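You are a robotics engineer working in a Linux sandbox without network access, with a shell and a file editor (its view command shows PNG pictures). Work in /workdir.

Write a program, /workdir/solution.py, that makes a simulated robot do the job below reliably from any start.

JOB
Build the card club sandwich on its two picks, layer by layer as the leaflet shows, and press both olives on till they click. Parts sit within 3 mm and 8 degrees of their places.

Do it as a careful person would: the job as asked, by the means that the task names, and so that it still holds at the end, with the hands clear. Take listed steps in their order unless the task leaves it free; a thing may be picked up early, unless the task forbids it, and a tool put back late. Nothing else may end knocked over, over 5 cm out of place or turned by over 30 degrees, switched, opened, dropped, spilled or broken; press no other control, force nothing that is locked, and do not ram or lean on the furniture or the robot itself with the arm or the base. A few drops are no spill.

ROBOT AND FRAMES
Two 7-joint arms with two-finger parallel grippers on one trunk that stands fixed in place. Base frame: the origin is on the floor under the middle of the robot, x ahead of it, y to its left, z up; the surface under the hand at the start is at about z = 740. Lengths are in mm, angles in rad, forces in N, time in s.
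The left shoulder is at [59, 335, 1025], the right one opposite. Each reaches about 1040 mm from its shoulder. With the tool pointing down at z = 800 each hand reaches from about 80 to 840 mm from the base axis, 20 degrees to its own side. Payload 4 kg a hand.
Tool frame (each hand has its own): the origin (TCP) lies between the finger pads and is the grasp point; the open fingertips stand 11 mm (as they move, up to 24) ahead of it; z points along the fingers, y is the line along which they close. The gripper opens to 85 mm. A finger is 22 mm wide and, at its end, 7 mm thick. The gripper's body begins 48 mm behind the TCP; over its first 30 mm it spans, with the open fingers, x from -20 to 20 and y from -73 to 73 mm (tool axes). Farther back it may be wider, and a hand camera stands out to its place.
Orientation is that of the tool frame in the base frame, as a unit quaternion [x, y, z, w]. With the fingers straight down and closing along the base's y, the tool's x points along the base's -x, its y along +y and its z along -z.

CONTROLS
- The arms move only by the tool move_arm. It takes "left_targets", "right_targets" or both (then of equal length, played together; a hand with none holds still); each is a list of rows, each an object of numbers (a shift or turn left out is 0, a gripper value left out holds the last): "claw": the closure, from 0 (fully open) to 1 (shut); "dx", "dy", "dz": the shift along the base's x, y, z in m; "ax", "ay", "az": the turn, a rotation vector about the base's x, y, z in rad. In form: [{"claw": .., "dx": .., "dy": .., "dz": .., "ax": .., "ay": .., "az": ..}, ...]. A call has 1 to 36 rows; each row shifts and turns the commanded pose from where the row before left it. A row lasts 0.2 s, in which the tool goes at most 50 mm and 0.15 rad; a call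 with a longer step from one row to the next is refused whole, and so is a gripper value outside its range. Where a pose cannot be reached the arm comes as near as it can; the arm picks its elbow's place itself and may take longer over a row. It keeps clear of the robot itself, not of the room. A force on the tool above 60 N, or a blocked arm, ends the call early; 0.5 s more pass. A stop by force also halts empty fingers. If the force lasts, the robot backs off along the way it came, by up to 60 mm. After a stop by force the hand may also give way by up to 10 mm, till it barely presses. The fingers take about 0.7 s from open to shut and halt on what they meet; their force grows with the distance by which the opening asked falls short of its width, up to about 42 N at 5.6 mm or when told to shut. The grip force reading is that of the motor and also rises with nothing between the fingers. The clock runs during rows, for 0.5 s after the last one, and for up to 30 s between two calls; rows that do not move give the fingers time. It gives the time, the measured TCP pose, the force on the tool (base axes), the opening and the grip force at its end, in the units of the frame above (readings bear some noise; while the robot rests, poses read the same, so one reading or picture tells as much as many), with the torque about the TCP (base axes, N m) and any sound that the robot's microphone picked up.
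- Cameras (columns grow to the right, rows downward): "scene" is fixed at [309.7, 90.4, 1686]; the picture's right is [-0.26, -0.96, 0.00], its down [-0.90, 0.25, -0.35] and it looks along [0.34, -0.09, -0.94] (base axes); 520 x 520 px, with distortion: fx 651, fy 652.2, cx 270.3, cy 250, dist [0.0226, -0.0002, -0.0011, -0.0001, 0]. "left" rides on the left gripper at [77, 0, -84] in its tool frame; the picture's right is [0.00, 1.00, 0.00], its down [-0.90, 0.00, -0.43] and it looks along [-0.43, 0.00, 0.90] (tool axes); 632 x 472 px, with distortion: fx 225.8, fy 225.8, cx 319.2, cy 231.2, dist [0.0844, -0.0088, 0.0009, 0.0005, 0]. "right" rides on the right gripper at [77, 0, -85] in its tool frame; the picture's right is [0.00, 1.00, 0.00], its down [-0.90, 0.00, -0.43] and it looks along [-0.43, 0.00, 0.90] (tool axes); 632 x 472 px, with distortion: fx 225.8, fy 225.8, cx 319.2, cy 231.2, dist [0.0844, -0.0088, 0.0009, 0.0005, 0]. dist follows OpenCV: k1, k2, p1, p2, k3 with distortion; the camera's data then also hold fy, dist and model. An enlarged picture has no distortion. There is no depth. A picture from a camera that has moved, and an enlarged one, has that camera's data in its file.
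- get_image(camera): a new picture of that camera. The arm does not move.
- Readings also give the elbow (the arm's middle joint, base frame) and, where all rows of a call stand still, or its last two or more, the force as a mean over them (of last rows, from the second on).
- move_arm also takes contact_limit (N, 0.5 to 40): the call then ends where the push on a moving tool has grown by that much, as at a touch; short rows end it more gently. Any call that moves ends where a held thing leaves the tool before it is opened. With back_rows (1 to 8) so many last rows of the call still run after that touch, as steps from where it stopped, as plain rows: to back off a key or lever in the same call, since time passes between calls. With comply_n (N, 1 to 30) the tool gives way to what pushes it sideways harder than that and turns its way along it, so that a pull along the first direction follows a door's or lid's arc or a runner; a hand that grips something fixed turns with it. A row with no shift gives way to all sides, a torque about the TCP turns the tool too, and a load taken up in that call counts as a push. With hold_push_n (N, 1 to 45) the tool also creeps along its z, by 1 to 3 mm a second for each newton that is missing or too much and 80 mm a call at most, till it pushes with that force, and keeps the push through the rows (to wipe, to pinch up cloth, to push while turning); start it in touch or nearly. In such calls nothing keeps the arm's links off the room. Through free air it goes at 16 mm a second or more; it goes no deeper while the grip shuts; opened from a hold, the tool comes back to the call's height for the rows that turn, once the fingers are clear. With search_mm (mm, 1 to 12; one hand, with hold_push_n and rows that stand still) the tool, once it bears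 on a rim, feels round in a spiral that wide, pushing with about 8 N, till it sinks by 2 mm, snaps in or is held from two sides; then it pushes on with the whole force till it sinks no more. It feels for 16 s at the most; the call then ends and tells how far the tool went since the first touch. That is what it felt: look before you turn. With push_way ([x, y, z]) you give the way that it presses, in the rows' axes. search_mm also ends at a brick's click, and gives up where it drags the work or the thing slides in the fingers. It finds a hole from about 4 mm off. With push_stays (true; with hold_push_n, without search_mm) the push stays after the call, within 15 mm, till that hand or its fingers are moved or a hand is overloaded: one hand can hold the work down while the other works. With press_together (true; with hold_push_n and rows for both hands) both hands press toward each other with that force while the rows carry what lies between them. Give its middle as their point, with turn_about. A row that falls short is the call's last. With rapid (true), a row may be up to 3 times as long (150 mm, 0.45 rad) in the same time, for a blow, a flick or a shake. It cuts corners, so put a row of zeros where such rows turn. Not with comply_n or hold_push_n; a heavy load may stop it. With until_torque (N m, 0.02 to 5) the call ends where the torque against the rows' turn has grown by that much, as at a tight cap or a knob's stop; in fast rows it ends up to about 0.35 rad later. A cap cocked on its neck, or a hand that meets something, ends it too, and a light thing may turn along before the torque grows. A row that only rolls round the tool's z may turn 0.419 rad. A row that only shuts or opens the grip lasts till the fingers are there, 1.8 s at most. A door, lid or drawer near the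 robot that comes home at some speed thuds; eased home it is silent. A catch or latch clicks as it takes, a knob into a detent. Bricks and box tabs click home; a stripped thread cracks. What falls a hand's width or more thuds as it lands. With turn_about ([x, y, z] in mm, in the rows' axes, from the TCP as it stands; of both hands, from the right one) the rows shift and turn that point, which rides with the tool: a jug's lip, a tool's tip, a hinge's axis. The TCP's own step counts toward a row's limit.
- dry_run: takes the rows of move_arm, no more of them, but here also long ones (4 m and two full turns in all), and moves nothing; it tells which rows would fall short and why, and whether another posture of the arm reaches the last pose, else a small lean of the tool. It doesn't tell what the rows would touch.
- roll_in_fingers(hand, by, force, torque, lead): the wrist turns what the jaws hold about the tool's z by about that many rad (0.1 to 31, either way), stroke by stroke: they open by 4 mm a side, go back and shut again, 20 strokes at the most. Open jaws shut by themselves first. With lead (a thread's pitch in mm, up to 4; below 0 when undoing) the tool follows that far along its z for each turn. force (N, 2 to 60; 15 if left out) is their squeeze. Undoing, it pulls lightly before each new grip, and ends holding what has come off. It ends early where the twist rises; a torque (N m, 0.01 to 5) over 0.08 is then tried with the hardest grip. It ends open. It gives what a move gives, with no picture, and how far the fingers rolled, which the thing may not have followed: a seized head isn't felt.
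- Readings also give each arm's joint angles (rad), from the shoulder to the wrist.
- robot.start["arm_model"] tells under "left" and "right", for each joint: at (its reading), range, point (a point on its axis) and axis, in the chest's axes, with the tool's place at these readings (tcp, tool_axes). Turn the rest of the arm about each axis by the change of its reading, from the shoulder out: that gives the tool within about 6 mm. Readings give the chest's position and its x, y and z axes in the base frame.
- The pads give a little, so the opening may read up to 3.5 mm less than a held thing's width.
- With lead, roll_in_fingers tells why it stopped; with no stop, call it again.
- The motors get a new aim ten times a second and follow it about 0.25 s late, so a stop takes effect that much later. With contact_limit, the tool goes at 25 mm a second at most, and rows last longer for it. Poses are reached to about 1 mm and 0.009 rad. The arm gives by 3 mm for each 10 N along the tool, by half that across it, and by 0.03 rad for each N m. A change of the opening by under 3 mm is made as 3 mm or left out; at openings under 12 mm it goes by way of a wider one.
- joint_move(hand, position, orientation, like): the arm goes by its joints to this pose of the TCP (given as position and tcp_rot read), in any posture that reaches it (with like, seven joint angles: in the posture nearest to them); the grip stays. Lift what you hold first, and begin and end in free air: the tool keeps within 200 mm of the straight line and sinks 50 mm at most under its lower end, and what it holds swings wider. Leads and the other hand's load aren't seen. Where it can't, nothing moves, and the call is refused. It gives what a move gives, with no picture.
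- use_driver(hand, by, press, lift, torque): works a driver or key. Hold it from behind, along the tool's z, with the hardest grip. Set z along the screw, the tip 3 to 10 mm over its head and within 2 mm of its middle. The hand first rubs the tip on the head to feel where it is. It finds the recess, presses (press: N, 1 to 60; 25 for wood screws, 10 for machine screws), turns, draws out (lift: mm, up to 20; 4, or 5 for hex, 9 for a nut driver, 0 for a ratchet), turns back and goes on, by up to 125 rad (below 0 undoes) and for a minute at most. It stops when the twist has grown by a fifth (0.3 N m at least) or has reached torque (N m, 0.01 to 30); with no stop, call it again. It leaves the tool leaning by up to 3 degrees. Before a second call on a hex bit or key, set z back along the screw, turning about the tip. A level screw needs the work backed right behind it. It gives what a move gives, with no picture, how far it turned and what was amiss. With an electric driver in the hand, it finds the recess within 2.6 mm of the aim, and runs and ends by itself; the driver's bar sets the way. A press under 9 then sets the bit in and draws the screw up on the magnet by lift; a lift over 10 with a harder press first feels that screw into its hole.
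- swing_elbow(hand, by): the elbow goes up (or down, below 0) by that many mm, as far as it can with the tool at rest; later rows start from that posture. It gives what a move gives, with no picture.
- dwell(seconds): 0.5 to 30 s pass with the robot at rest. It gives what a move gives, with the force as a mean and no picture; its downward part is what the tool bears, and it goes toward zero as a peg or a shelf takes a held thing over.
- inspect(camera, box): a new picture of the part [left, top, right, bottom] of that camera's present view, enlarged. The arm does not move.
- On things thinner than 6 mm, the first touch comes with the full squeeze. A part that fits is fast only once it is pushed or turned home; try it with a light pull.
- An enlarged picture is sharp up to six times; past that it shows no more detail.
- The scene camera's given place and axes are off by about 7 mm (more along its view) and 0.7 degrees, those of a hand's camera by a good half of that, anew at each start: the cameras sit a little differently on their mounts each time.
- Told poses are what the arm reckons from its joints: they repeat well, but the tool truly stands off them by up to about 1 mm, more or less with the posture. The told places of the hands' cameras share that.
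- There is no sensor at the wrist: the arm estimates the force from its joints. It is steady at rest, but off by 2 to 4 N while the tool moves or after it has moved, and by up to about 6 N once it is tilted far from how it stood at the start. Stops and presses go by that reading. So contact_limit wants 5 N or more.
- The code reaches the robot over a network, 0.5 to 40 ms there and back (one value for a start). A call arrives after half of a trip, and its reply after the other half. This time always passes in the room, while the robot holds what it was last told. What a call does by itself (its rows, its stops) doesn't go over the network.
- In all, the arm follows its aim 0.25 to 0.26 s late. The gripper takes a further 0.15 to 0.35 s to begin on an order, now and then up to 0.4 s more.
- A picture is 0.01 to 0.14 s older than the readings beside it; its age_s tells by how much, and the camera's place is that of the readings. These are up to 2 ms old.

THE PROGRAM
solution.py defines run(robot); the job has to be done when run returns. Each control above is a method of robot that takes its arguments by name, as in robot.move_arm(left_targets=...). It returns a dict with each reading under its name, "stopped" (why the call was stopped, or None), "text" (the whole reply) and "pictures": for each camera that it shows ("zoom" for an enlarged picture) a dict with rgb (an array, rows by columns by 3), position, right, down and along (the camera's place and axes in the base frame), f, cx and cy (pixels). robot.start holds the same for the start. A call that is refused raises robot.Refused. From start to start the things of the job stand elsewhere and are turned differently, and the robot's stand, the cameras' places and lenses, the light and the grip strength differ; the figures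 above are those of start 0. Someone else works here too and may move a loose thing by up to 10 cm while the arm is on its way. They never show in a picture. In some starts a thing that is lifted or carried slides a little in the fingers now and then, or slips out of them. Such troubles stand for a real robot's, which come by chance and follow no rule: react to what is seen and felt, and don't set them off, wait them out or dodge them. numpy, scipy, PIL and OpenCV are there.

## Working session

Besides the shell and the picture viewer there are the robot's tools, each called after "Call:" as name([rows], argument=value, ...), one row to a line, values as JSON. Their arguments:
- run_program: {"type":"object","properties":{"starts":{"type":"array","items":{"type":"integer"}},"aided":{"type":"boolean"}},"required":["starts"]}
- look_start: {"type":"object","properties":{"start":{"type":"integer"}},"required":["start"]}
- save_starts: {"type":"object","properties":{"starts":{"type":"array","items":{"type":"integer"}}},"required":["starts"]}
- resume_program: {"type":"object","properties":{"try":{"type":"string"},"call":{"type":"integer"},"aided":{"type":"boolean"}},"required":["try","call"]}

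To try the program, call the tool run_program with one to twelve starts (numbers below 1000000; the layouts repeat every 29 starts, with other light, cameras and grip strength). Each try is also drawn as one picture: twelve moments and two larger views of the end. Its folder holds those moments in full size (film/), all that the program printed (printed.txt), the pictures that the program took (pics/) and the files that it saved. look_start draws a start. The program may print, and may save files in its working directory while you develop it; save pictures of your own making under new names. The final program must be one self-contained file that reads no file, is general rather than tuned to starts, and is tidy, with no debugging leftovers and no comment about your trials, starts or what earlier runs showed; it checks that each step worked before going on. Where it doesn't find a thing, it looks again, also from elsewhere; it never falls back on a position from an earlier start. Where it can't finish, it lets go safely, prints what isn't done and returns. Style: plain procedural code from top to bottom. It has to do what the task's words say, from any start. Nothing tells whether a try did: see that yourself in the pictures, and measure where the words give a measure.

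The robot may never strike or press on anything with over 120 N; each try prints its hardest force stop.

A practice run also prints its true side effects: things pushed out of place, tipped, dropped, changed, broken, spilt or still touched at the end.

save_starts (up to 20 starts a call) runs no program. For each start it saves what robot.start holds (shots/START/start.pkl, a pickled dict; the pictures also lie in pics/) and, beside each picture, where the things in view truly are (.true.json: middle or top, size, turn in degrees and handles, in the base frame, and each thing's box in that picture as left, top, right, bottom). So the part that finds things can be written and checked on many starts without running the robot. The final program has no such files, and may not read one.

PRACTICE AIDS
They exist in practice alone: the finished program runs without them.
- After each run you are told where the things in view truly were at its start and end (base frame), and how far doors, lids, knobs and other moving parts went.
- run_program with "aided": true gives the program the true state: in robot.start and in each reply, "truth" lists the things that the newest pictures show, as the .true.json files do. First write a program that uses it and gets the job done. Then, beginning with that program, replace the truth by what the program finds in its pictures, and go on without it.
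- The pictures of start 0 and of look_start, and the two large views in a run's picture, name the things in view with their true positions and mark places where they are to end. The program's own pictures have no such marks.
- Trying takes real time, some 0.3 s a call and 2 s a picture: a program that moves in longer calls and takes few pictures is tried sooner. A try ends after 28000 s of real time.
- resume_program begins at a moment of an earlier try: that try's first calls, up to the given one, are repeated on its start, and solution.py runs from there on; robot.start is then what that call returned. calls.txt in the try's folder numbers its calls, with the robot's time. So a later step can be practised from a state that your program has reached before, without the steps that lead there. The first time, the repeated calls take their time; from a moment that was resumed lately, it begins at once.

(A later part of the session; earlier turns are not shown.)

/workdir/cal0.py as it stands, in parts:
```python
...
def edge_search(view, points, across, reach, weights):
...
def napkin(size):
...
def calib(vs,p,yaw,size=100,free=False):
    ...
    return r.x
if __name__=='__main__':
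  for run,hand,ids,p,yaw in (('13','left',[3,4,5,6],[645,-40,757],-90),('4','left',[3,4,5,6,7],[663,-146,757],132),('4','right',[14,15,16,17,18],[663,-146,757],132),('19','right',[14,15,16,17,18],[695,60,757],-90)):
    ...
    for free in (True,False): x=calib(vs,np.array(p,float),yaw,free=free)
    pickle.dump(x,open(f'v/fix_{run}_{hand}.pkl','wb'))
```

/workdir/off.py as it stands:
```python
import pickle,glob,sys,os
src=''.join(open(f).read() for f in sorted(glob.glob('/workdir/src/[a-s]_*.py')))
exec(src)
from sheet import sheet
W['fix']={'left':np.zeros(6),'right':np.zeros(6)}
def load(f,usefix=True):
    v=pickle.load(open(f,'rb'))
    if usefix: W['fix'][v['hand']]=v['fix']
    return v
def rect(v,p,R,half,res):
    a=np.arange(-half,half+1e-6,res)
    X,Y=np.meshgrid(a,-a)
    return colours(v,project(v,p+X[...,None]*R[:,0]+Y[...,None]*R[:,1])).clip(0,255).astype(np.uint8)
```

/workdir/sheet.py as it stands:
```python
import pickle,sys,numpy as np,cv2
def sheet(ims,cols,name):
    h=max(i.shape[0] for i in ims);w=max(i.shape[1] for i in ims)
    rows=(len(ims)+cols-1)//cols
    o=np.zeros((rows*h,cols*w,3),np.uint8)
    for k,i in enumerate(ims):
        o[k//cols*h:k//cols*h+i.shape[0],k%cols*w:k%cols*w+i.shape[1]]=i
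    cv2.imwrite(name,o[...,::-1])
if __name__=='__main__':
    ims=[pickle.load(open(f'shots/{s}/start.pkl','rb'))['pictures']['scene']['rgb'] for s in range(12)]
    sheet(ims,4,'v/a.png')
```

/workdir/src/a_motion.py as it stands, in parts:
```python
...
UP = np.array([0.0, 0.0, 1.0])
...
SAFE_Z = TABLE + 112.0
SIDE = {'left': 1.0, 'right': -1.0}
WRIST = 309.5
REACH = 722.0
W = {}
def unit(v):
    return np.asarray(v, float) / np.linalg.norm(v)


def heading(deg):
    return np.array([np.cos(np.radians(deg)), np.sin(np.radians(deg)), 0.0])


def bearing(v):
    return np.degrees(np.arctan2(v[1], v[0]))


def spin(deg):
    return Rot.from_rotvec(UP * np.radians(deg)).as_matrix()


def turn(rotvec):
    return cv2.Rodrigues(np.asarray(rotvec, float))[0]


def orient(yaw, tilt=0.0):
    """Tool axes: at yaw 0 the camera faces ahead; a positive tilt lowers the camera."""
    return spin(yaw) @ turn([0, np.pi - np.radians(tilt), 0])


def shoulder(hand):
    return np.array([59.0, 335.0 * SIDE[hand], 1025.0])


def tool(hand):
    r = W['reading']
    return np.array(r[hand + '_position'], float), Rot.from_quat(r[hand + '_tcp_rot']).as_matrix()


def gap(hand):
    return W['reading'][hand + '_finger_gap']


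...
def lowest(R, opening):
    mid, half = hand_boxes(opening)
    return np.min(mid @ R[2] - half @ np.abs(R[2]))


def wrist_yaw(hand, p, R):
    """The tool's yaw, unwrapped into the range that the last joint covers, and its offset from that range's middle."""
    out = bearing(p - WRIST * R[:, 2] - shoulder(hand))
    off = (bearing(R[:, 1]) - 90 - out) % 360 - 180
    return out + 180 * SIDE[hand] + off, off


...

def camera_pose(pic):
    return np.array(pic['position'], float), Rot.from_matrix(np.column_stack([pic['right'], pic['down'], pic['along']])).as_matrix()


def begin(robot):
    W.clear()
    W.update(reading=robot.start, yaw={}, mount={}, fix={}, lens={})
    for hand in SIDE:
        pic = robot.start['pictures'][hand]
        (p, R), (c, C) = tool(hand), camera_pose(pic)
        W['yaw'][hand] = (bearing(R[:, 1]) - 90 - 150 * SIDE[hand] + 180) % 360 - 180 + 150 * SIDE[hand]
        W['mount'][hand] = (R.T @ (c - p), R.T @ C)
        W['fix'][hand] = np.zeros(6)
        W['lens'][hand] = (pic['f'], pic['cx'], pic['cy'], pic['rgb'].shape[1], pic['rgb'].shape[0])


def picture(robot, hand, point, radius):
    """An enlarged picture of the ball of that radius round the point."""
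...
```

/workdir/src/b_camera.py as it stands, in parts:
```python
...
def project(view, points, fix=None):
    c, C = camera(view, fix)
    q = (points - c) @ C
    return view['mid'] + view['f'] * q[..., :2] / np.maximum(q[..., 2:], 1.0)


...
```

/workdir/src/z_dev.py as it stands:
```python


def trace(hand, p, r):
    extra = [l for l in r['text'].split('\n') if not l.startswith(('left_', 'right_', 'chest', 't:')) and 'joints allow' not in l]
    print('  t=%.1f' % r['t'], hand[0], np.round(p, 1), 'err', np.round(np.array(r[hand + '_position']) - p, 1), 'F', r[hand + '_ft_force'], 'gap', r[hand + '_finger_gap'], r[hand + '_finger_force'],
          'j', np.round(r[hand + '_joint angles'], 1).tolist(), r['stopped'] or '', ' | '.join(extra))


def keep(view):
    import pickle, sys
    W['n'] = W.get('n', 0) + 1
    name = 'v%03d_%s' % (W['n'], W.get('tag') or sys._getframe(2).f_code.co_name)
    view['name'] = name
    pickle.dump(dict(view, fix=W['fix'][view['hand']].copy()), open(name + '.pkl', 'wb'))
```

```bash
cd /workdir; python3 - <<'E'
s=open('src/a_motion.py').read()
i=s.index('def wrist_yaw');j=s.index('def camera_pose')
new='''def roll(a):
    return np.array([[np.cos(a), -np.sin(a), 0], [np.sin(a), np.cos(a), 0], [0, 0, 1]])


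def bend(a):
    return np.array([[np.cos(a), 0, np.sin(a)], [0, 1, 0], [-np.sin(a), 0, np.cos(a)]])


def forward(hand, q):
    s = SIDE[hand]
    upper = roll(-s * q[0]) @ bend(q[1])
    fore = upper @ roll(s * q[2]) @ bend(q[3])
    R = fore @ roll(s * q[4]) @ bend(q[5]) @ roll(s * q[6] + np.pi)
    return shoulder(hand) + UPPER_ARM * upper[:, 2] + FOREARM * fore[:, 2] + WRIST * R[:, 2], R


def posture(hand, p, R):
    """Joint angles with the elbow up and well inside their ranges, or None."""
    s = SIDE[hand]
    arm = p - WRIST * R[:, 2] - shoulder(hand)
    d = np.linalg.norm(arm)
    if not 350 < d < REACH:
        return None
    along = (d * d + UPPER_ARM ** 2 - FOREARM ** 2) / (2 * d)
    a = arm / d
    high = unit(UP - a * a[2])
    for swivel in (0.0, 0.45, 0.8, -0.3):
        elbow = a * along + np.sqrt(UPPER_ARM ** 2 - along ** 2) * (np.cos(swivel) * high + np.sin(swivel) * s * np.cross(high, a))
        q = [-s * np.arctan2(elbow[1], elbow[0]), np.arccos(elbow[2] / UPPER_ARM)]
        upper = roll(-s * q[0]) @ bend(q[1])
        f = upper.T @ (arm - elbow) / FOREARM
        q += [s * np.arctan2(f[1], f[0]), np.arccos(f[2])]
        M = (upper @ roll(s * q[2]) @ bend(q[3])).T @ R @ roll(np.pi)
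        for b in ((1, -1) if M[0, 2] > 0 else (-1, 1)):
            wrist = [s * np.arctan2(b * M[1, 2], b * M[0, 2]), b * np.arccos(np.clip(M[2, 2], -1, 1)), s * np.arctan2(b * M[2, 1], -b * M[2, 0])]
            if elbow[0] > 60 and abs(wrist[0]) < 2.3 and 0.35 < abs(wrist[1]) < 1.85 and abs(wrist[2]) < 2.7:
                return np.array(q + wrist)
    return None


def within_reach(hand, p, R):
    arm = p - WRIST * R[:, 2] - shoulder(hand)
    flat = np.hypot(arm[0], arm[1])
    over = flat - np.sqrt(REACH ** 2 - arm[2] ** 2)
    return p - max(over, 0) * np.array([arm[0], arm[1], 0]) / flat


def move(robot, hand, goal, R=None, step=20.0, opening=None, **options):
    """A straight move; False if it was stopped on the way."""
    p0, R0 = tool(hand)
    d, w = goal - p0, Rot.from_matrix((R0 if R is None else R) @ R0.T).as_rotvec()
    n = min(int(max(np.linalg.norm(d) / step, np.linalg.norm(w) / 0.1)) + 1, 35)
    row = dict(zip(('dx', 'dy', 'dz', 'ax', 'ay', 'az'), map(float, np.r_[d / 1000, w] / n)))
    if opening is not None:
        row['claw'] = float(np.clip(1 - opening / 85, 0, 1))
    W['reading'] = robot.move_arm(**{hand + '_targets': [row] * n + [{'dx': 0.0}]}, **options)
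    trace(hand, goal, W['reading'])
    return not W['reading']['stopped']


def hop(robot, hand, p, R, like):
    W['reading'] = robot.joint_move(hand=hand, position=p.tolist(), orientation=Rot.from_matrix(R).as_quat().tolist(), like=like.tolist())
    trace(hand, p, W['reading'], like)


def travel(robot, hand, goal, R):
    """Up, across by the joints above everything on the tray, and down again."""
    p0, R0 = tool(hand)
    rise = SAFE_Z - p0[2] - lowest(R0, gap(hand))
    if rise > 4:
        move(robot, hand, within_reach(hand, p0 + UP * rise, R0))
    over = within_reach(hand, goal + UP * max(SAFE_Z - goal[2] - lowest(R, gap(hand)), 0), R)
    q0, q1 = np.array(W['reading'][hand + '_joint angles']), posture(hand, over, R)
    if q1 is None:
        q1 = posture(hand, goal, R)
    poses = [forward(hand, q0 + (q1 - q0) * s) for s in np.linspace(0, 1, 13)]
    dip = max(SAFE_Z - p[2] - lowest(Q, gap(hand)) for p, Q in poses)
    n = 1 if dip < 8 else 2 if dip < 25 else 4
    for i in range(1, n):
        p, Q = poses[12 * i // n]
        p = p + UP * max(SAFE_Z + 8 - p[2] - lowest(Q, gap(hand)), 0)
        hop(robot, hand, within_reach(hand, p, Q), Q, q0 + (q1 - q0) * i / n)
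    hop(robot, hand, over, R, q1)
    return move(robot, hand, goal, R)


'''
s=s[:i]+new+s[j:]
s=s.replace("WRIST = 309.5\n","UPPER_ARM, FOREARM, WRIST = 420.8, 314.4, 309.5\n")
s=s.replace("        W['yaw'][hand] = (bearing(R[:, 1]) - 90 - 150 * SIDE[hand] + 180) % 360 - 180 + 150 * SIDE[hand]\n","").replace(" yaw={},","")
open('src/a_motion.py','w').write(s)
s=open('src/z_dev.py').read()
s=s.replace("def trace(hand, p, r):","def trace(hand, p, r, like=None):").replace("r['stopped'] or '',","'' if like is None else 'dq %.2f' % np.abs(like - r[hand + '_joint angles']).max(), r['stopped'] or '',")
open('src/z_dev.py','w').write(s)
E
python3 - <<'E'
exec(open('off.py').read())
for s in range(5):
    d=pickle.load(open(f'shots/{s}/start.pkl','rb'))
    for h in SIDE:
        p,R=forward(h,d[h+'_joint angles']); print(np.round(p-d[h+'_position'],1),Rot.from_matrix(R@orient(0).T).as_rotvec().round(3))
for h in SIDE:
  for yaw,t in ((180,-25),(90,0),(-90,20),(180,-80),(0,20),(30,45)):
    R=orient(yaw,t);p=np.array([650,0,860.]);q=posture(h,p,R)
    print(h,yaw,t,None if q is None else (q.round(2),np.abs(forward(h,q)[0]-p).max().round(2),np.abs(forward(h,q)[1]-R).max().round(4)))
E
cat > src/t_gather.py <<'E'


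def run(robot):
    begin(robot)
    T = {t['name']: t for t in robot.start['truth']}
    olives = [t for t in robot.start['truth'] if 'olive' in t['name']]
    import pickle
    pickle.dump(robot.start['truth'], open('truth.pkl', 'wb'))
    B = np.array(T['sandwich board with two picks']['centre']); B[2] = 763
    for hand in SIDE:
        travel(robot, hand, np.array([430, 470 * SIDE[hand], 1000.]), orient(180, 0))
    for hand in SIDE:
        W['tag'] = 'survey'
        y = {'left': 130, 'right': -220}[hand]
        travel(robot, hand, np.array([570, y, 1020.]), orient(180, -25))
        picture(robot, hand, np.array([680, y, 750.]), 190)
        picture(robot, hand, np.array([680, y, 750.]), 1000)
        W['tag'] = 'cal'
        out = bearing(B - shoulder(hand))
        for lean, way, yaw in ((20, 0, 70), (20, 0, 180), (20, 0, 290), (55, 0, 180), (40, 50, 180), (40, -50, 180)):
            R = turn(-heading(out + way + 90) * np.radians(lean)) @ orient(out + yaw * SIDE[hand])
            travel(robot, hand, B - R[:, 2] * (125 + lean), R)
            picture(robot, hand, B, 70)
        R = orient(out + 180, -25)
        for d in ([-30, 80, 130], [-30, -80, 130], [-90, 0, 260], [-40, 0, 115]):
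            travel(robot, hand, B + spin(out) @ d, R)
            picture(robot, hand, B, 70)
        for k, t in list(T.items()) + [('olive', o) for o in olives]:
            if ('card' in k or k == 'olive') and (t['centre'][1] > B[1]) == (hand == 'left'):
                c = np.array(t['centre'], float)
                W['tag'] = k.replace(' ', '_')
                R = orient(bearing(c - shoulder(hand)) + 180, -20)
                travel(robot, hand, c + [0, 0, 45], R)
                picture(robot, hand, c, 42)
        travel(robot, hand, np.array([430, 470 * SIDE[hand], 1000.]), orient(180, 0))
E
cat src/a_motion.py src/t_gather.py src/z_dev.py > solution.py
```

```text
[ 5.2  5.9 -1.3] [-0.    -0.     0.001]
[ 7.5 -3.9 -4.5] [-0.001  0.003  0.001]
[ 3.5  5.2 -1.2] [-0.    -0.001 -0.   ]
[ 8.2 -2.6 -4.9] [ 0.001 -0.001  0.001]
[ 8.1  5.3 -3.6] [-0.    -0.     0.002]
[-5.3 -5.1  0.3] [-0.001  0.001 -0.001]
[10.7  2.2 -7. ] [ 0.001 -0.001 -0.001]
[ 7.6 -3.9 -2.5] [ 0.001  0.001 -0.001]
[ 6.3  3.3 -1.9] [-0.002 -0.001  0.   ]
[10.3 -6.6 -7.2] [ 0.001 -0.002 -0.002]
left 180 -25 (array([ 0.63,  0.82,  0.  ,  1.34,  0.41,  0.67, -0.91]), np.float64(0.0), np.float64(0.0))
left 90 0 (array([0.52, 1.07, 0.  , 0.68, 0.  , 1.39, 1.06]), np.float64(0.0), np.float64(0.0))
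left -90 20 (array([ 0.37,  0.95, -0.  ,  1.01, -0.37,  1.08, -1.78]), np.float64(0.0), np.float64(0.0))
left 180 -80 (array([ 0.86,  1.09, -0.  ,  1.84, -0.91, -1.26,  0.17]), np.float64(0.0), np.float64(0.0))
left 0 20 (array([ 0.6 ,  0.85, -0.  ,  1.23,  0.28,  0.79,  2.37]), np.float64(0.0), np.float64(0.0))
left 30 45 (array([ 0.84,  0.96, -0.  ,  1.24,  0.96,  1.  ,  1.21]), np.float64(0.0), np.float64(0.0))
right 180 -25 (array([ 0.63,  0.82,  0.  ,  1.34,  0.41,  0.67, -0.91]), np.float64(0.0), np.float64(0.0))
right 90 0 (array([ 0.52,  1.07, -0.  ,  0.68, -0.  ,  1.39, -2.09]), np.float64(0.0), np.float64(0.0))
right -90 20 None
right 180 -80 (array([ 0.86,  1.09,  0.  ,  1.84, -0.91, -1.26,  0.17]), np.float64(0.0), np.float64(0.0))
right 0 20 (array([ 0.6 ,  0.85, -0.  ,  1.23,  0.28,  0.79,  2.37]), np.float64(0.0), np.float64(0.0))
right 30 45 (array([ 0.11,  0.83, -0.63,  1.8 , -1.  , -0.41, -1.88]), np.float64(0.0), np.float64(0.0))
```

```bash
cd /workdir; sed -i 's/over = flat - np.sqrt(REACH \*\* 2 - arm/over = flat - np.sqrt((REACH - 1) ** 2 - arm/' src/a_motion.py; cat src/a_motion.py src/t_gather.py src/z_dev.py > solution.py
```

```text
(no output)
```

Call:
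run_program(starts=[19,5], aided=true)

```text
start 19: the program crashed; ended at 45 s after 17 calls; force stops 0; side effects: none; picture: runs/008_start19/film.png
truly, at the start (base frame, mm): sandwich board with two picks middle [695.0, 60.0, 788.0], turned -90.0 degrees; card lettuce leaf middle [755.0, -190.0, 755.0], turned -82.0 degrees; card tomato round middle [650.0, 210.0, 756.0], turned -102.0 degrees; card onion round middle [650.0, -90.0, 755.0], turned -75.0 degrees; pale card toast middle [755.0, 310.0, 757.0], turned -96.0 degrees; thick card ham middle [650.0, -190.0, 755.0], turned -80.0 degrees; thick card cheese middle [755.0, 210.0, 755.0], turned -104.0 degrees; seeded card toast middle [650.0, 310.0, 757.0], turned -85.0 degrees; wooden olive middle [799.0, -31.0, 754.0], turned -55.0 degrees; wooden olive middle [718.0, -92.0, 754.0], turned 105.0 degrees; sandwich project tray middle [695.0, 60.0, 748.0], turned -90.0 degrees
truly, at the end (base frame, mm): sandwich board with two picks middle [695.0, 60.0, 788.0], turned -90.0 degrees; card lettuce leaf middle [755.0, -190.0, 755.0], turned -82.0 degrees; card tomato round middle [650.0, 210.0, 756.0], turned -102.0 degrees; card onion round middle [650.0, -90.0, 755.0], turned -75.0 degrees; pale card toast middle [755.0, 310.0, 757.0], turned -96.0 degrees; thick card ham middle [650.0, -190.0, 755.0], turned -80.0 degrees; thick card cheese middle [755.0, 210.0, 755.0], turned -104.0 degrees; seeded card toast middle [650.0, 310.0, 757.0], turned -85.0 degrees; wooden olive middle [799.0, -31.0, 754.0], turned -55.0 degrees; wooden olive middle [718.0, -92.0, 754.0], turned 105.0 degrees; sandwich project tray middle [695.0, 60.0, 748.0], turned -90.0 degrees; club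 sandwich leaflet middle [978.0, 51.0, 873.0], turned -91.0 degrees
  t=8.8 l [ 430.  470. 1000.] err [ 0.  -0.1  0. ] F [-1.9, -0.4, 1.4] gap 85.2 0.1 j [-0.3, 0.3, 0.0, 1.7, -0.0, 1.2, 0.4] dq 0.03  
  t=9.7 l [ 430.  470. 1000.] err [ 0.  -0.1 -0.1] F [-1.2, -0.3, 1.2] gap 85.2 0.1 j [-0.3, 0.3, 0.0, 1.7, -0.0, 1.2, 0.4]   
  t=16.4 r [ 430. -470. 1000.] err [0.1 0.1 0.1] F [-0.6, 0.0, 0.0] gap 85.2 0.1 j [-0.3, 0.3, 0.0, 1.7, -0.0, 1.2, 0.4] dq 0.03  
  t=17.3 r [ 430. -470. 1000.] err [0.  0.  0.1] F [-1.0, -0.2, 0.3] gap 85.2 0.1 j [-0.3, 0.3, 0.0, 1.7, -0.0, 1.2, 0.4]   
  t=20.9 l [ 570.  130. 1020.] err [ 0.2 -0.4  0.2] F [-1.8, -0.7, 1.6] gap 85.2 0.0 j [0.5, 0.3, -0.0, 1.6, 0.3, 0.8, -0.6] dq 0.02  
  t=21.8 l [ 570.  130. 1020.] err [-0.5  0.5  0. ] F [-2.1, -1.0, 1.2] gap 85.2 0.0 j [0.5, 0.3, -0.0, 1.6, 0.3, 0.8, -0.6]   
  t=29.9 l [649.5  79.7 899.3] err [-0.6 -0.1 -0.7] F [-1.9, -0.3, 1.2] gap 85.2 0.0 j [0.4, 0.7, -0.0, 1.4, 0.0, 0.7, 1.9] dq 0.02  
  t=30.8 l [649.5  79.7 899.3] err [0.9 0.2 0.3] F [-2.2, -1.0, 0.6] gap 85.2 0.0 j [0.4, 0.7, -0.0, 1.4, 0.0, 0.7, 1.9]   
  t=37.1 l [649.5  79.7 899.3] err [ 0.  -0.4 -0.2] F [-2.0, -1.2, 0.7] gap 85.2 0.0 j [0.4, 0.7, 0.0, 1.4, -0.0, 0.7, 0.0] dq 0.02  
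  t=38.0 l [649.5  79.7 899.3] err [ 0.1 -0.3 -0.1] F [-1.8, -1.1, 0.8] gap 85.2 0.0 j [0.4, 0.7, 0.0, 1.4, -0.0, 0.7, 0.0]   
  t=44.2 l [649.5  79.7 899.3] err [-0.3  0.   0. ] F [-1.2, -0.6, 2.0] gap 85.2 0.1 j [0.4, 0.7, 0.0, 1.4, -0.0, 0.7, -1.9] dq 0.05  
  t=45.1 l [649.5  79.7 899.3] err [-0.3  0.   0.1] F [-0.9, -0.5, 2.0] gap 85.2 0.0 j [0.4, 0.7, 0.0, 1.4, -0.0, 0.7, -1.9]   
Traceback (most recent call last):
  File "solution.py", line 211, in run
    travel(robot, hand, B - R[:, 2] * (125 + lean), R)
    ~~~~~~^^^^^^^^^^^^^^^^^^^^^^^^^^^^^^^^^^^^^^^^^^^^
  File "solution.py", line 150, in travel
    poses = [forward(hand, q0 + (q1 - q0) * s) for s in np.linspace(0, 1, 13)]
                                 ~~~^~~~
TypeError: unsupported operand type(s) for -: 'NoneType' and 'float'

start 5: the program crashed; ended at 46 s after 17 calls; force stops 0; side effects: none; picture: runs/008_start5/film.png
truly, at the start (base frame, mm): sandwich board with two picks middle [645.0, 10.0, 788.0], turned -90.0 degrees; card lettuce leaf middle [705.0, -240.0, 755.0], turned -82.0 degrees; card tomato round middle [600.0, 160.0, 756.0], turned -102.0 degrees; card onion round middle [600.0, -140.0, 755.0], turned -75.0 degrees; pale card toast middle [705.0, 260.0, 757.0], turned -96.0 degrees; thick card ham middle [600.0, -240.0, 755.0], turned -80.0 degrees; thick card cheese middle [705.0, 160.0, 755.0], turned -104.0 degrees; seeded card toast middle [600.0, 260.0, 757.0], turned -85.0 degrees; wooden olive middle [799.0, -36.0, 749.0], turned 95.0 degrees; wooden olive middle [802.0, -183.0, 749.0], turned 135.0 degrees; sandwich project tray middle [645.0, 10.0, 748.0], turned -90.0 degrees; club sandwich leaflet middle [931.0, -41.0, 873.0], turned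 -89.0 degrees
truly, at the end (base frame, mm): sandwich board with two picks middle [645.0, 10.0, 788.0], turned -90.0 degrees; card lettuce leaf middle [705.0, -240.0, 755.0], turned -82.0 degrees; card tomato round middle [600.0, 160.0, 756.0], turned -102.0 degrees; card onion round middle [600.0, -140.0, 755.0], turned -75.0 degrees; pale card toast middle [705.0, 260.0, 757.0], turned -96.0 degrees; thick card ham middle [600.0, -240.0, 755.0], turned -80.0 degrees; thick card cheese middle [705.0, 160.0, 755.0], turned -104.0 degrees; seeded card toast middle [600.0, 260.0, 757.0], turned -85.0 degrees; wooden olive middle [799.0, -36.0, 749.0], turned 95.0 degrees; wooden olive middle [802.0, -183.0, 749.0], turned 135.0 degrees; sandwich project tray middle [645.0, 10.0, 748.0], turned -90.0 degrees; club sandwich leaflet middle [931.0, -41.0, 873.0], turned -89.0 degrees
  t=9.4 l [ 430.  470. 1000.] err [-0.3 -0.1 -0.1] F [1.5, -1.8, 1.6] gap 85.3 0.0 j [-0.3, 0.3, 0.0, 1.7, -0.0, 1.2, 0.4] dq 0.03  
  t=10.3 l [ 430.  470. 1000.] err [-0.1 -0.1  0. ] F [1.7, -1.7, 1.5] gap 85.3 0.1 j [-0.3, 0.3, 0.0, 1.7, -0.0, 1.2, 0.4]   
  t=17.1 r [ 430. -470. 1000.] err [-0.2  0.6  0.4] F [-0.3, 1.4, 0.1] gap 85.3 0.0 j [-0.4, 0.3, 0.0, 1.7, -0.0, 1.2, 0.4] dq 0.02  
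  t=18.0 r [ 430. -470. 1000.] err [ 0.5 -0.1 -0.5] F [0.0, 1.2, 0.5] gap 85.3 0.1 j [-0.4, 0.3, 0.0, 1.7, -0.0, 1.2, 0.4]   
  t=21.6 l [ 570.  130. 1020.] err [-0.3  0.  -0.4] F [-0.1, -2.1, 1.2] gap 85.3 0.0 j [0.5, 0.3, -0.0, 1.6, 0.3, 0.8, -0.6] dq 0.03  
  t=22.5 l [ 570.  130. 1020.] err [ 0.7 -0.3  0.2] F [0.0, -2.2, 1.4] gap 85.3 0.1 j [0.5, 0.3, -0.0, 1.6, 0.3, 0.8, -0.7]   
  t=30.6 l [601.6  34.1 899.3] err [-0.4 -0.2 -0.1] F [-0.5, -2.1, 2.3] gap 85.3 0.1 j [0.5, 0.6, -0.0, 1.5, 0.0, 0.6, 1.9] dq 0.04  
  t=31.5 l [601.6  34.1 899.3] err [0.4 0.5 0.2] F [-0.9, -2.0, 1.7] gap 85.3 0.1 j [0.5, 0.6, -0.0, 1.5, 0.0, 0.6, 1.9]   
  t=37.7 l [601.6  34.1 899.3] err [0.5 0.1 0.1] F [-1.0, -2.3, 1.6] gap 85.3 0.0 j [0.5, 0.6, -0.0, 1.5, 0.0, 0.6, 0.0] dq 0.02  
  t=38.6 l [601.6  34.1 899.3] err [-1.   0.1 -0.3] F [-1.3, -1.6, 0.8] gap 85.3 0.0 j [0.5, 0.6, -0.0, 1.5, 0.0, 0.6, 0.0]   
  t=44.8 l [601.6  34.1 899.3] err [-0.4 -0.2 -0.4] F [0.1, -2.2, 1.2] gap 85.3 0.1 j [0.5, 0.6, 0.0, 1.5, -0.0, 0.6, -1.9] dq 0.03  
  t=45.7 l [601.6  34.1 899.3] err [ 0.7 -0.1  1.1] F [-1.3, -2.1, 1.7] gap 85.3 0.0 j [0.5, 0.6, 0.0, 1.5, -0.0, 0.6, -1.9]   
Traceback (most recent call last):
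  File "solution.py", line 211, in run
    travel(robot, hand, B - R[:, 2] * (125 + lean), R)
    ~~~~~~^^^^^^^^^^^^^^^^^^^^^^^^^^^^^^^^^^^^^^^^^^^^
  File "solution.py", line 150, in travel
    poses = [forward(hand, q0 + (q1 - q0) * s) for s in np.linspace(0, 1, 13)]
                                 ~~~^~~~
TypeError: unsupported operand type(s) for -: 'NoneType' and 'float'
```

```bash
cd /workdir; python3 - <<'E'
s=open('src/a_motion.py').read()
s=s.replace("def posture(hand, p, R):","def posture(hand, p, R, bent=0.35):").replace("0.35 < abs(wrist[1])","bent < abs(wrist[1])")
s=s.replace("""    if q1 is None:
        q1 = posture(hand, goal, R)
""","""    if q1 is None:
        q1 = posture(hand, over, R, 0.0)
""")
s=s.replace("    return move(robot, hand, goal, R)\n","    return np.linalg.norm(over - goal) < 2 or move(robot, hand, goal, R)\n")
open('src/a_motion.py','w').write(s)
E
python3 - <<'E'
exec(open('off.py').read())
for B in ([695,60,763.],[645,10,763.],[663,-146,763.]):
  for hand in SIDE:
    out = bearing(B - shoulder(hand))
    for lean, way, yaw in ((20, 0, 70), (20, 0, 180), (20, 0, 290), (55, 0, 180), (40, 50, 180), (40, -50, 180)):
        R = turn(-heading(out + way + 90) * np.radians(lean)) @ orient(out + yaw * SIDE[hand])
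        p=B - R[:, 2] * (125 + lean)
        q=posture(hand,p,R,0.0); print(hand,lean,way,yaw,np.linalg.norm(p-WRIST*R[:,2]-shoulder(hand)).round(),None if q is None else q.round(1))
E
```

```text
left 20 0 70 562.0 [0.4 0.7 0.  1.4 0.  0.7 1.9]
left 20 0 180 562.0 [ 0.4  0.7 -0.   1.4  0.   0.7 -0. ]
left 20 0 290 562.0 [ 0.4  0.7  0.   1.4 -0.   0.7 -1.9]
left 55 0 180 293.0 None
left 40 50 180 558.0 [ 0.8  0.8 -0.   1.4  0.9  0.9 -1. ]
left 40 -50 180 558.0 [-0.   0.8 -0.   1.4 -0.9  0.9  1. ]
right 20 0 70 616.0 [ 0.6  0.8  0.   1.2 -0.   0.8  1.9]
right 20 0 180 616.0 [ 0.6  0.8  0.   1.2 -0.   0.8  0. ]
right 20 0 290 616.0 [ 0.6  0.8  0.   1.2 -0.   0.8 -1.9]
right 55 0 180 348.0 None
right 40 50 180 609.0 [ 0.2  0.9 -0.   1.2 -0.8  1.   0.9]
right 40 -50 180 609.0 [ 1.   0.9 -0.   1.2  0.8  1.  -0.9]
left 20 0 70 540.0 [ 0.5  0.6 -0.   1.5  0.   0.6  1.9]
left 20 0 180 540.0 [ 0.5  0.6 -0.   1.5  0.   0.6  0. ]
left 20 0 290 540.0 [ 0.5  0.6  0.   1.5 -0.   0.6 -1.9]
left 55 0 180 270.0 None
left 40 50 180 538.0 [ 1.   0.8  0.   1.5  0.9  0.9 -1.1]
left 40 -50 180 538.0 [ 0.   0.8 -0.   1.5 -0.9  0.9  1.1]
right 20 0 70 550.0 [0.5 0.7 0.  1.5 0.  0.7 1.9]
right 20 0 180 550.0 [ 0.5  0.7  0.   1.5 -0.   0.7  0. ]
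right 20 0 290 550.0 [ 0.5  0.7 -0.   1.5 -0.   0.7 -1.9]
right 55 0 180 280.0 None
right 40 50 180 547.0 [ 0.1  0.8 -0.   1.5 -0.9  0.9  1. ]
right 40 -50 180 547.0 [ 1.   0.8 -0.   1.5  0.9  0.9 -1. ]
left 20 0 70 638.0 [ 0.7  0.9 -0.   1.1  0.   0.9  1.9]
left 20 0 180 638.0 [ 0.7  0.9 -0.   1.1  0.   0.9 -0. ]
left 20 0 290 638.0 [ 0.7  0.9 -0.   1.1 -0.   0.9 -1.9]
left 55 0 180 372.0 [ 0.7  0.7  0.   2.1  0.  -0.7 -0. ]
left 40 50 180 630.0 [ 1.1  0.9  0.   1.1  0.8  1.  -0.8]
left 40 -50 180 630.0 [ 0.3  0.9  0.   1.1 -0.8  1.   0.8]
right 20 0 70 505.0 [ 0.3  0.6 -0.   1.6  0.   0.6  1.9]
right 20 0 180 505.0 [0.3 0.6 0.  1.6 0.  0.6 0. ]
right 20 0 290 505.0 [ 0.3  0.6  0.   1.6 -0.   0.6 -1.9]
right 55 0 180 233.0 None
right 40 50 180 506.0 [-0.2  0.7 -0.   1.6 -0.9  0.9  1.1]
right 40 -50 180 506.0 [ 0.8  0.7  0.   1.6  0.9  0.9 -1.1]
```

```bash
cd /workdir; sed -i 's/if not 350 < d < REACH/if not 320 < d < REACH/' src/a_motion.py; sed -i 's/(55, 0, 180), (40, 50, 180), (40, -50, 180)/(40, 55, 180), (40, -55, 180)/; s/\[-90, 0, 260\]/[-40, 0, 240]/' src/t_gather.py; cat src/a_motion.py src/t_gather.py src/z_dev.py > solution.py
```

```text
(no output)
```

Call:
run_program(starts=[19,5], aided=true)

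```text
start 19: the program ran to its end; ended at 156 s after 91 calls; force stops 0; side effects: none; picture: runs/009_start19/film.png
truly, at the start (base frame, mm): sandwich board with two picks middle [695.0, 60.0, 788.0], turned -90.0 degrees; card lettuce leaf middle [755.0, -190.0, 755.0], turned -82.0 degrees; card tomato round middle [650.0, 210.0, 756.0], turned -102.0 degrees; card onion round middle [650.0, -90.0, 755.0], turned -75.0 degrees; pale card toast middle [755.0, 310.0, 757.0], turned -96.0 degrees; thick card ham middle [650.0, -190.0, 755.0], turned -80.0 degrees; thick card cheese middle [755.0, 210.0, 755.0], turned -104.0 degrees; seeded card toast middle [650.0, 310.0, 757.0], turned -85.0 degrees; wooden olive middle [799.0, -31.0, 754.0], turned -55.0 degrees; wooden olive middle [718.0, -92.0, 754.0], turned 105.0 degrees; sandwich project tray middle [695.0, 60.0, 748.0], turned -90.0 degrees
truly, at the end (base frame, mm): sandwich board with two picks middle [695.0, 60.0, 788.0], turned -90.0 degrees; card lettuce leaf middle [755.0, -190.0, 755.0], turned -82.0 degrees; card tomato round middle [650.0, 210.0, 756.0], turned -102.0 degrees; card onion round middle [650.0, -90.0, 755.0], turned -75.0 degrees; pale card toast middle [755.0, 310.0, 757.0], turned -96.0 degrees; thick card ham middle [650.0, -190.0, 755.0], turned -80.0 degrees; thick card cheese middle [755.0, 210.0, 755.0], turned -104.0 degrees; seeded card toast middle [650.0, 310.0, 757.0], turned -85.0 degrees; wooden olive middle [799.0, -31.0, 754.0], turned -55.0 degrees; wooden olive middle [718.0, -92.0, 754.0], turned 105.0 degrees
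 0.02  
  t=125.5 r [711.7 -23.8 893. ] err [ 0.2 -0.4  0.2] F [-2.3, 0.4, -1.0] gap 85.2 0.1 j [0.4, 0.8, -0.0, 1.2, -0.1, 0.7, 0.2] dq 0.01  
  t=126.9 r [ 661.    38.9 1003. ] err [-0.6  0.   0.1] F [-0.4, -0.3, -2.1] gap 85.2 0.2 j [0.6, 0.7, 0.0, 1.1, -0.0, 0.9, 0.0] dq 0.02  
  t=128.6 r [661.   38.9 878. ] err [-0.2 -0.5 -0.2] F [-1.7, -0.2, 0.3] gap 85.2 0.0 j [0.5, 0.8, -0.0, 1.3, -0.0, 0.6, 0.0] dq 0.01  
  t=130.3 r [ 755. -190.  866.] err [-0.2  0.  -0.3] F [-1.1, 1.1, -1.2] gap 85.2 0.1 j [0.2, 0.9, 0.0, 1.2, -0.0, 0.8, 0.0] dq 0.02  
  t=131.8 r [ 755. -190.  800.] err [0.6 0.  0.3] F [-1.1, -0.1, 0.7] gap 85.2 0.1 j [0.2, 1.0, 0.0, 1.2, -0.0, 0.6, 0.0]   
  t=133.4 r [ 755.6 -190.   866. ] err [-0.2  0.   0.3] F [-2.5, -0.6, -1.6] gap 85.2 0.1 j [0.2, 0.9, 0.0, 1.2, -0.0, 0.8, 0.0]   
  t=134.9 r [650. -90. 866.] err [0.  0.1 0.6] F [0.5, -1.2, -1.2] gap 85.2 0.1 j [0.4, 0.7, -0.0, 1.5, 0.0, 0.6, -0.0] dq 0.02  
  t=136.4 r [650. -90. 800.] err [-0.2  0.4 -1.1] F [-0.7, 0.0, -0.5] gap 85.2 0.1 j [0.4, 0.8, -0.0, 1.5, 0.0, 0.4, -0.0]   
  t=137.9 r [649.8 -89.6 866. ] err [ 0.6 -0.5  1.2] F [-1.9, -0.2, -3.3] gap 85.2 0.1 j [0.4, 0.7, -0.0, 1.5, 0.0, 0.6, -0.0]   
  t=139.0 r [ 650. -190.  866.] err [-0.2  0.   0.2] F [-0.3, 0.5, -0.8] gap 85.2 0.0 j [0.2, 0.7, -0.0, 1.6, -0.0, 0.5, 0.0] dq 0.02  
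  t=140.5 r [ 650. -190.  800.] err [ 0.3  0.3 -1. ] F [-2.3, -0.8, 0.7] gap 85.2 0.1 j [0.2, 0.8, 0.0, 1.6, -0.0, 0.4, 0.0]   
  t=142.1 r [ 650.3 -189.7  866. ] err [-0.1 -0.2  0.6] F [-1.8, -0.2, -2.8] gap 85.2 0.0 j [0.2, 0.7, -0.0, 1.6, -0.0, 0.5, 0.0]   
  t=145.3 r [799. -31. 866.] err [ 0.   0.3 -0.2] F [-2.1, 0.1, 0.0] gap 85.2 0.1 j [0.4, 1.1, -0.0, 0.6, 0.0, 1.1, 0.0] dq 0.02  
  t=146.8 r [799. -31. 799.] err [-0.1 -0.5  0. ] F [-1.7, 0.0, -0.6] gap 85.2 0.1 j [0.4, 1.2, -0.0, 0.7, 0.0, 0.9, 0.0]   
  t=148.3 r [798.9 -31.5 866.3] err [0.  0.2 0.5] F [-1.5, -0.1, -1.2] gap 85.2 0.0 j [0.4, 1.1, -0.0, 0.6, 0.0, 1.1, 0.0]   
  t=150.6 r [718. -92. 866.] err [ 0.4 -0.8  0.4] F [-0.9, 0.0, -1.5] gap 85.2 0.0 j [0.3, 0.8, -0.0, 1.2, 0.0, 0.7, -0.0] dq 0.02  
  t=152.1 r [718. -92. 799.] err [ 0.   0.9 -0.9] F [-1.9, -0.2, 0.1] gap 85.2 0.1 j [0.3, 0.9, -0.0, 1.3, 0.0, 0.6, -0.0]   
  t=153.6 r [718.  -91.1 866. ] err [-0.9 -0.1  1. ] F [-0.4, 0.6, -2.2] gap 85.2 0.0 j [0.3, 0.8, -0.0, 1.2, 0.0, 0.7, -0.0]   
  t=156.2 r [ 430. -470. 1000.] err [-0.5  0.1  0.6] F [0.0, -0.2, -0.8] gap 85.2 0.1 j [-0.4, 0.3, 0.0, 1.7, -0.0, 1.2, 0.4] dq 0.02

start 5: the program ran to its end; ended at 162 s after 91 calls; force stops 0; side effects: none; picture: runs/009_start5/film.png
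truly, at the start (base frame, mm): sandwich board with two picks middle [645.0, 10.0, 788.0], turned -90.0 degrees; card lettuce leaf middle [705.0, -240.0, 755.0], turned -82.0 degrees; card tomato round middle [600.0, 160.0, 756.0], turned -102.0 degrees; card onion round middle [600.0, -140.0, 755.0], turned -75.0 degrees; pale card toast middle [705.0, 260.0, 757.0], turned -96.0 degrees; thick card ham middle [600.0, -240.0, 755.0], turned -80.0 degrees; thick card cheese middle [705.0, 160.0, 755.0], turned -104.0 degrees; seeded card toast middle [600.0, 260.0, 757.0], turned -85.0 degrees; wooden olive middle [799.0, -36.0, 749.0], turned 95.0 degrees; wooden olive middle [802.0, -183.0, 749.0], turned 135.0 degrees; sandwich project tray middle [645.0, 10.0, 748.0], turned -90.0 degrees; club sandwich leaflet middle [931.0, -41.0, 873.0], turned -89.0 degrees
truly, at the end (base frame, mm): sandwich board with two picks middle [645.0, 10.0, 788.0], turned -90.0 degrees; card lettuce leaf middle [705.0, -240.0, 755.0], turned -82.0 degrees; card tomato round middle [600.0, 160.0, 756.0], turned -102.0 degrees; card onion round middle [600.0, -140.0, 755.0], turned -75.0 degrees; pale card toast middle [705.0, 260.0, 757.0], turned -96.0 degrees; thick card ham middle [600.0, -240.0, 755.0], turned -80.0 degrees; thick card cheese middle [705.0, 160.0, 755.0], turned -104.0 degrees; seeded card toast middle [600.0, 260.0, 757.0], turned -85.0 degrees; wooden olive middle [799.0, -36.0, 749.0], turned 95.0 degrees; wooden olive middle [802.0, -183.0, 749.0], turned 135.0 degrees
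 t=131.1 r [659.7 -74.2 893. ] err [ 0.3 -0.   0.2] F [-0.1, 1.0, -0.2] gap 85.3 0.1 j [0.4, 0.7, -0.0, 1.5, -0.1, 0.5, 0.2] dq 0.02  
  t=132.6 r [ 610.5  -10.3 1003. ] err [-0.5  0.1  0.1] F [0.2, 2.2, 0.4] gap 85.3 0.1 j [0.5, 0.5, -0.0, 1.4, 0.0, 0.8, 0.0] dq 0.02  
  t=134.3 r [610.5 -10.3 878. ] err [-0.4 -0.4 -0.7] F [-0.5, 1.0, -0.4] gap 85.3 0.1 j [0.5, 0.7, -0.0, 1.6, 0.0, 0.5, 0.0] dq 0.01  
  t=136.0 r [ 705.  -240.   865.9] err [-0.3  0.  -0. ] F [-0.4, 1.5, 0.0] gap 85.3 0.2 j [0.1, 0.7, 0.0, 1.4, -0.0, 0.6, 0.0] dq 0.02  
  t=137.5 r [ 705. -240.  800.] err [ 0.3 -0.1 -0.3] F [-0.6, 0.2, 1.6] gap 85.3 0.0 j [0.1, 0.8, 0.0, 1.5, -0.0, 0.5, 0.0]   
  t=139.0 r [ 705.3 -240.1  866. ] err [0.5 0.3 0.7] F [-0.3, 1.9, -0.2] gap 85.3 0.0 j [0.1, 0.7, 0.0, 1.4, -0.0, 0.6, 0.0]   
  t=140.7 r [ 600.  -140.   865.9] err [-0.1  0.  -0. ] F [0.0, 0.6, -0.2] gap 85.3 0.1 j [0.3, 0.6, -0.0, 1.7, 0.0, 0.5, -0.0] dq 0.03  
  t=142.2 r [ 600. -140.  800.] err [-0.1 -0.1 -0.4] F [0.0, 1.2, 0.4] gap 85.3 0.1 j [0.3, 0.7, -0.0, 1.8, 0.0, 0.3, -0.0]   
  t=143.7 r [ 599.9 -140.1  865.9] err [0.3 0.  0.5] F [0.7, 0.7, 0.4] gap 85.3 0.1 j [0.3, 0.6, -0.0, 1.7, 0.0, 0.5, -0.0]   
  t=144.9 r [ 600.  -240.   865.9] err [-0.1 -0.7  0.6] F [0.8, 1.8, 0.7] gap 85.3 0.0 j [0.2, 0.6, -0.0, 1.8, -0.0, 0.4, 0.0] dq 0.02  
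  t=146.4 r [ 600. -240.  800.] err [ 0.2  1.  -0.5] F [-0.9, 1.6, 0.8] gap 85.3 0.1 j [0.2, 0.7, -0.0, 1.9, -0.0, 0.2, 0.0]   
  t=147.9 r [ 600.2 -239.   866. ] err [-0.5 -0.2  0.7] F [1.3, 1.1, 0.4] gap 85.3 0.0 j [0.2, 0.6, -0.0, 1.8, -0.0, 0.4, 0.0]   
  t=151.7 r [799.  -36.  865.9] err [ 0.1  0.2 -0.4] F [-0.3, 0.5, 0.6] gap 85.3 0.2 j [0.4, 1.1, -0.0, 0.6, 0.0, 1.1, -0.0] dq 0.02  
  t=153.2 r [799. -36. 794.] err [ 0.  -0.4 -0.2] F [-0.9, 0.8, 0.2] gap 85.3 0.1 j [0.4, 1.2, -0.0, 0.7, 0.0, 0.9, 0.0]   
  t=154.7 r [799.  -36.4 866. ] err [-0.4  0.   0.4] F [0.3, 1.7, 0.7] gap 85.3 0.1 j [0.4, 1.1, -0.0, 0.6, 0.0, 1.1, 0.0]   
  t=156.3 r [ 802.  -183.   865.9] err [ 0.  -0.7  0.1] F [0.0, 1.0, 0.4] gap 85.3 0.1 j [0.2, 1.0, -0.0, 0.9, 0.0, 0.9, 0.0] dq 0.02  
  t=157.8 r [ 802. -183.  794.] err [-0.6  0.5  0. ] F [0.1, 1.1, -0.6] gap 85.3 0.0 j [0.2, 1.1, -0.0, 1.0, -0.0, 0.8, 0.0]   
  t=159.4 r [ 801.4 -182.5  866.2] err [ 0.6  0.2 -0.1] F [-0.4, 2.5, -0.1] gap 85.3 0.1 j [0.2, 1.0, -0.0, 0.9, -0.0, 0.9, 0.0]   
  t=162.3 r [ 430. -470. 1000.] err [-0.3 -0.1  0.1] F [0.7, 1.0, 1.9] gap 85.3 0.1 j [-0.3, 0.2, 0.0, 1.7, -0.0, 1.2, 0.4] dq 0.05
```

```bash
cd /workdir; cat > cal1.py <<'E'
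exec(open('cal0.py').read().split("if __name__")[0])
for run,p,yaw in (('19',[695,60,763],-90),('5',[645,10,763],-90)):
  allv=[load(f) for f in sorted(glob.glob(f'runs/009_start{run}/v*_cal.pkl'))]
  for hand in SIDE:
    vs=[v for v in allv if v['hand']==hand]
    print(run,hand)
    calib(vs,np.array(p,float),yaw,size=96,free=True)
    x=calib(vs,np.array(p,float),yaw,size=96)
    calib(vs[:5],np.array(p,float),yaw,size=96)
    calib([vs[i] for i in(0,2,3,4)],np.array(p,float),yaw,size=96)
    pickle.dump(x,open(f'v/fix_{run}_{hand}.pkl','wb'))
    W['fix'][hand]=x[:6]
    P,N,S=napkin(96)
    for v in vs:
        y=x[6:10].copy()
        for reach in (2,1):
            q,n,ok=edge_search(v,P@spin(y[3]).T+y[:3],N@spin(y[3]).T,reach,S)
            r=least_squares(lambda x:((project(v,P@spin(x[3]).T+x[:3])-q)*n).sum(1)[ok],y,loss='cauchy');y=r.x
        print('    ',(y-x[6:10]).round(2),ok.sum(),np.median(abs(r.fun)).round(2))
    W['fix'][hand]=np.zeros(6)
E
python3 cal1.py
```

```text
19 left
fix [ 3.04  1.92 -2.39] [0.36 0.08 0.45] board [694.    61.65 763.54 -90.03] scale 0.998 rms 0.54
fix [ 3.04  1.97 -2.66] [0.36 0.08 0.45] board [693.99  61.65 763.55 -90.03] scale 1.0 rms 0.55
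fix [ 3.61  0.08 -2.99] [-0.08  0.01  0.04] board [693.98  61.68 763.54 -89.66] scale 1.0 rms 0.55
fix [ 3.79  0.64 -2.92] [ 0.04 -0.02 -0.02] board [694.07  61.66 763.52 -89.61] scale 1.0 rms 0.42
     [ 0.43  0.08 -0.41 -0.04] 156 0.12
     [-0.26  0.09 -0.27  0.  ] 164 0.06
     [ 0.03  0.01 -0.32  0.04] 162 0.13
     [ 0.09 -0.09 -0.03 -0.06] 161 0.07
     [ 0.36 -0.22  0.08  0.06] 161 0.11
     [-0.09  0.03 -0.06 -0.01] 159 0.06
     [-0.03  0.23 -0.33  0.02] 148 0.05
     [-0.1   0.04 -0.36  0.03] 164 0.06
     [ 0.04 -0.15 -0.32 -0.  ] 164 0.06
19 right
fix [-0.09  1.14  1.  ] [-0.32  0.01  0.17] board [694.6   60.21 762.25 -90.08] scale 0.9998 rms 0.38
fix [-0.09  1.15  0.97] [-0.32  0.01  0.17] board [694.6   60.21 762.25 -90.08] scale 1.0 rms 0.38
fix [0.21 1.35 0.91] [-0.27 -0.04  0.01] board [694.58  60.2  762.23 -89.93] scale 1.0 rms 0.42
fix [0.42 1.28 0.9 ] [-0.28 -0.07 -0.08] board [694.56  60.22 762.23 -89.86] scale 1.0 rms 0.42
     [-0.04  0.04  0.02  0.05] 159 0.07
     [ 0.04 -0.08 -0.12  0.  ] 164 0.07
     [ 0.04  0.1  -0.13  0.03] 164 0.08
     [-0.35 -0.01 -0.33 -0.03] 160 0.09
     [-0.02  0.22  0.28  0.03] 160 0.11
     [0.03 0.1  0.34 0.01] 150 0.09
     [-0.04  0.16 -0.23 -0.01] 158 0.06
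     [0.03 0.04 0.18 0.02] 164 0.06
     [ 0.07 -0.02 -0.07 -0.02] 164 0.06
5 left
fix [-0.33  2.69  2.78] [0.5  0.14 0.07] board [643.78  10.6  764.03 -90.  ] scale 0.9987 rms 0.45
fix [-0.33  2.72  2.61] [0.5  0.14 0.07] board [643.78  10.6  764.04 -90.  ] scale 1.0 rms 0.46
fix [-0.48  1.99  2.44] [0.32 0.18 0.03] board [643.78  10.57 764.04 -89.97] scale 1.0 rms 0.49
fix [-0.36  2.31  2.49] [ 0.39  0.16 -0.03] board [643.83  10.57 764.04 -89.92] scale 1.0 rms 0.48
     [ 0.14 -0.08 -0.22 -0.05] 157 0.14
     [-0.15 -0.03 -0.17  0.02] 164 0.08
     [ 0.1   0.04 -0.03  0.01] 162 0.11
     [-0.02  0.2  -0.27 -0.01] 161 0.09
     [ 0.34 -0.18  0.11  0.05] 159 0.1
     [ 0.04 -0.06 -0.29 -0.  ] 159 0.08
     [ 0.07  0.12 -0.07  0.03] 149 0.09
     [-0.1  -0.   -0.41  0.01] 164 0.07
     [-0.14  0.08 -0.13  0.02] 164 0.07
5 right
fix [-3.65  0.43 -1.13] [ 0.38  0.15 -0.31] board [644.16  10.82 763.28 -89.94] scale 1.0002 rms 0.33
fix [-3.65  0.42 -1.1 ] [ 0.38  0.15 -0.31] board [644.16  10.82 763.28 -89.94] scale 1.0 rms 0.33
fix [-3.72 -0.29 -1.1 ] [ 0.22  0.14 -0.16] board [644.17  10.79 763.28 -90.09] scale 1.0 rms 0.34
fix [-3.7  -0.25 -1.09] [ 0.22  0.14 -0.17] board [644.17  10.8  763.28 -90.07] scale 1.0 rms 0.37
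     [-0.01 -0.03  0.08  0.01] 156 0.09
     [ 0.01 -0.07  0.1  -0.01] 164 0.07
     [-0.01  0.02 -0.1  -0.02] 162 0.07
     [ 0.28 -0.02  0.29 -0.02] 160 0.07
     [-0.07 -0.15 -0.12  0.01] 161 0.08
     [ 0.    0.1   0.14 -0.01] 149 0.07
     [-0.03  0.05 -0.21  0.  ] 156 0.07
     [-0.06  0.    0.15  0.01] 164 0.07
     [-0.07  0.08 -0.01 -0.03] 164 0.07
```

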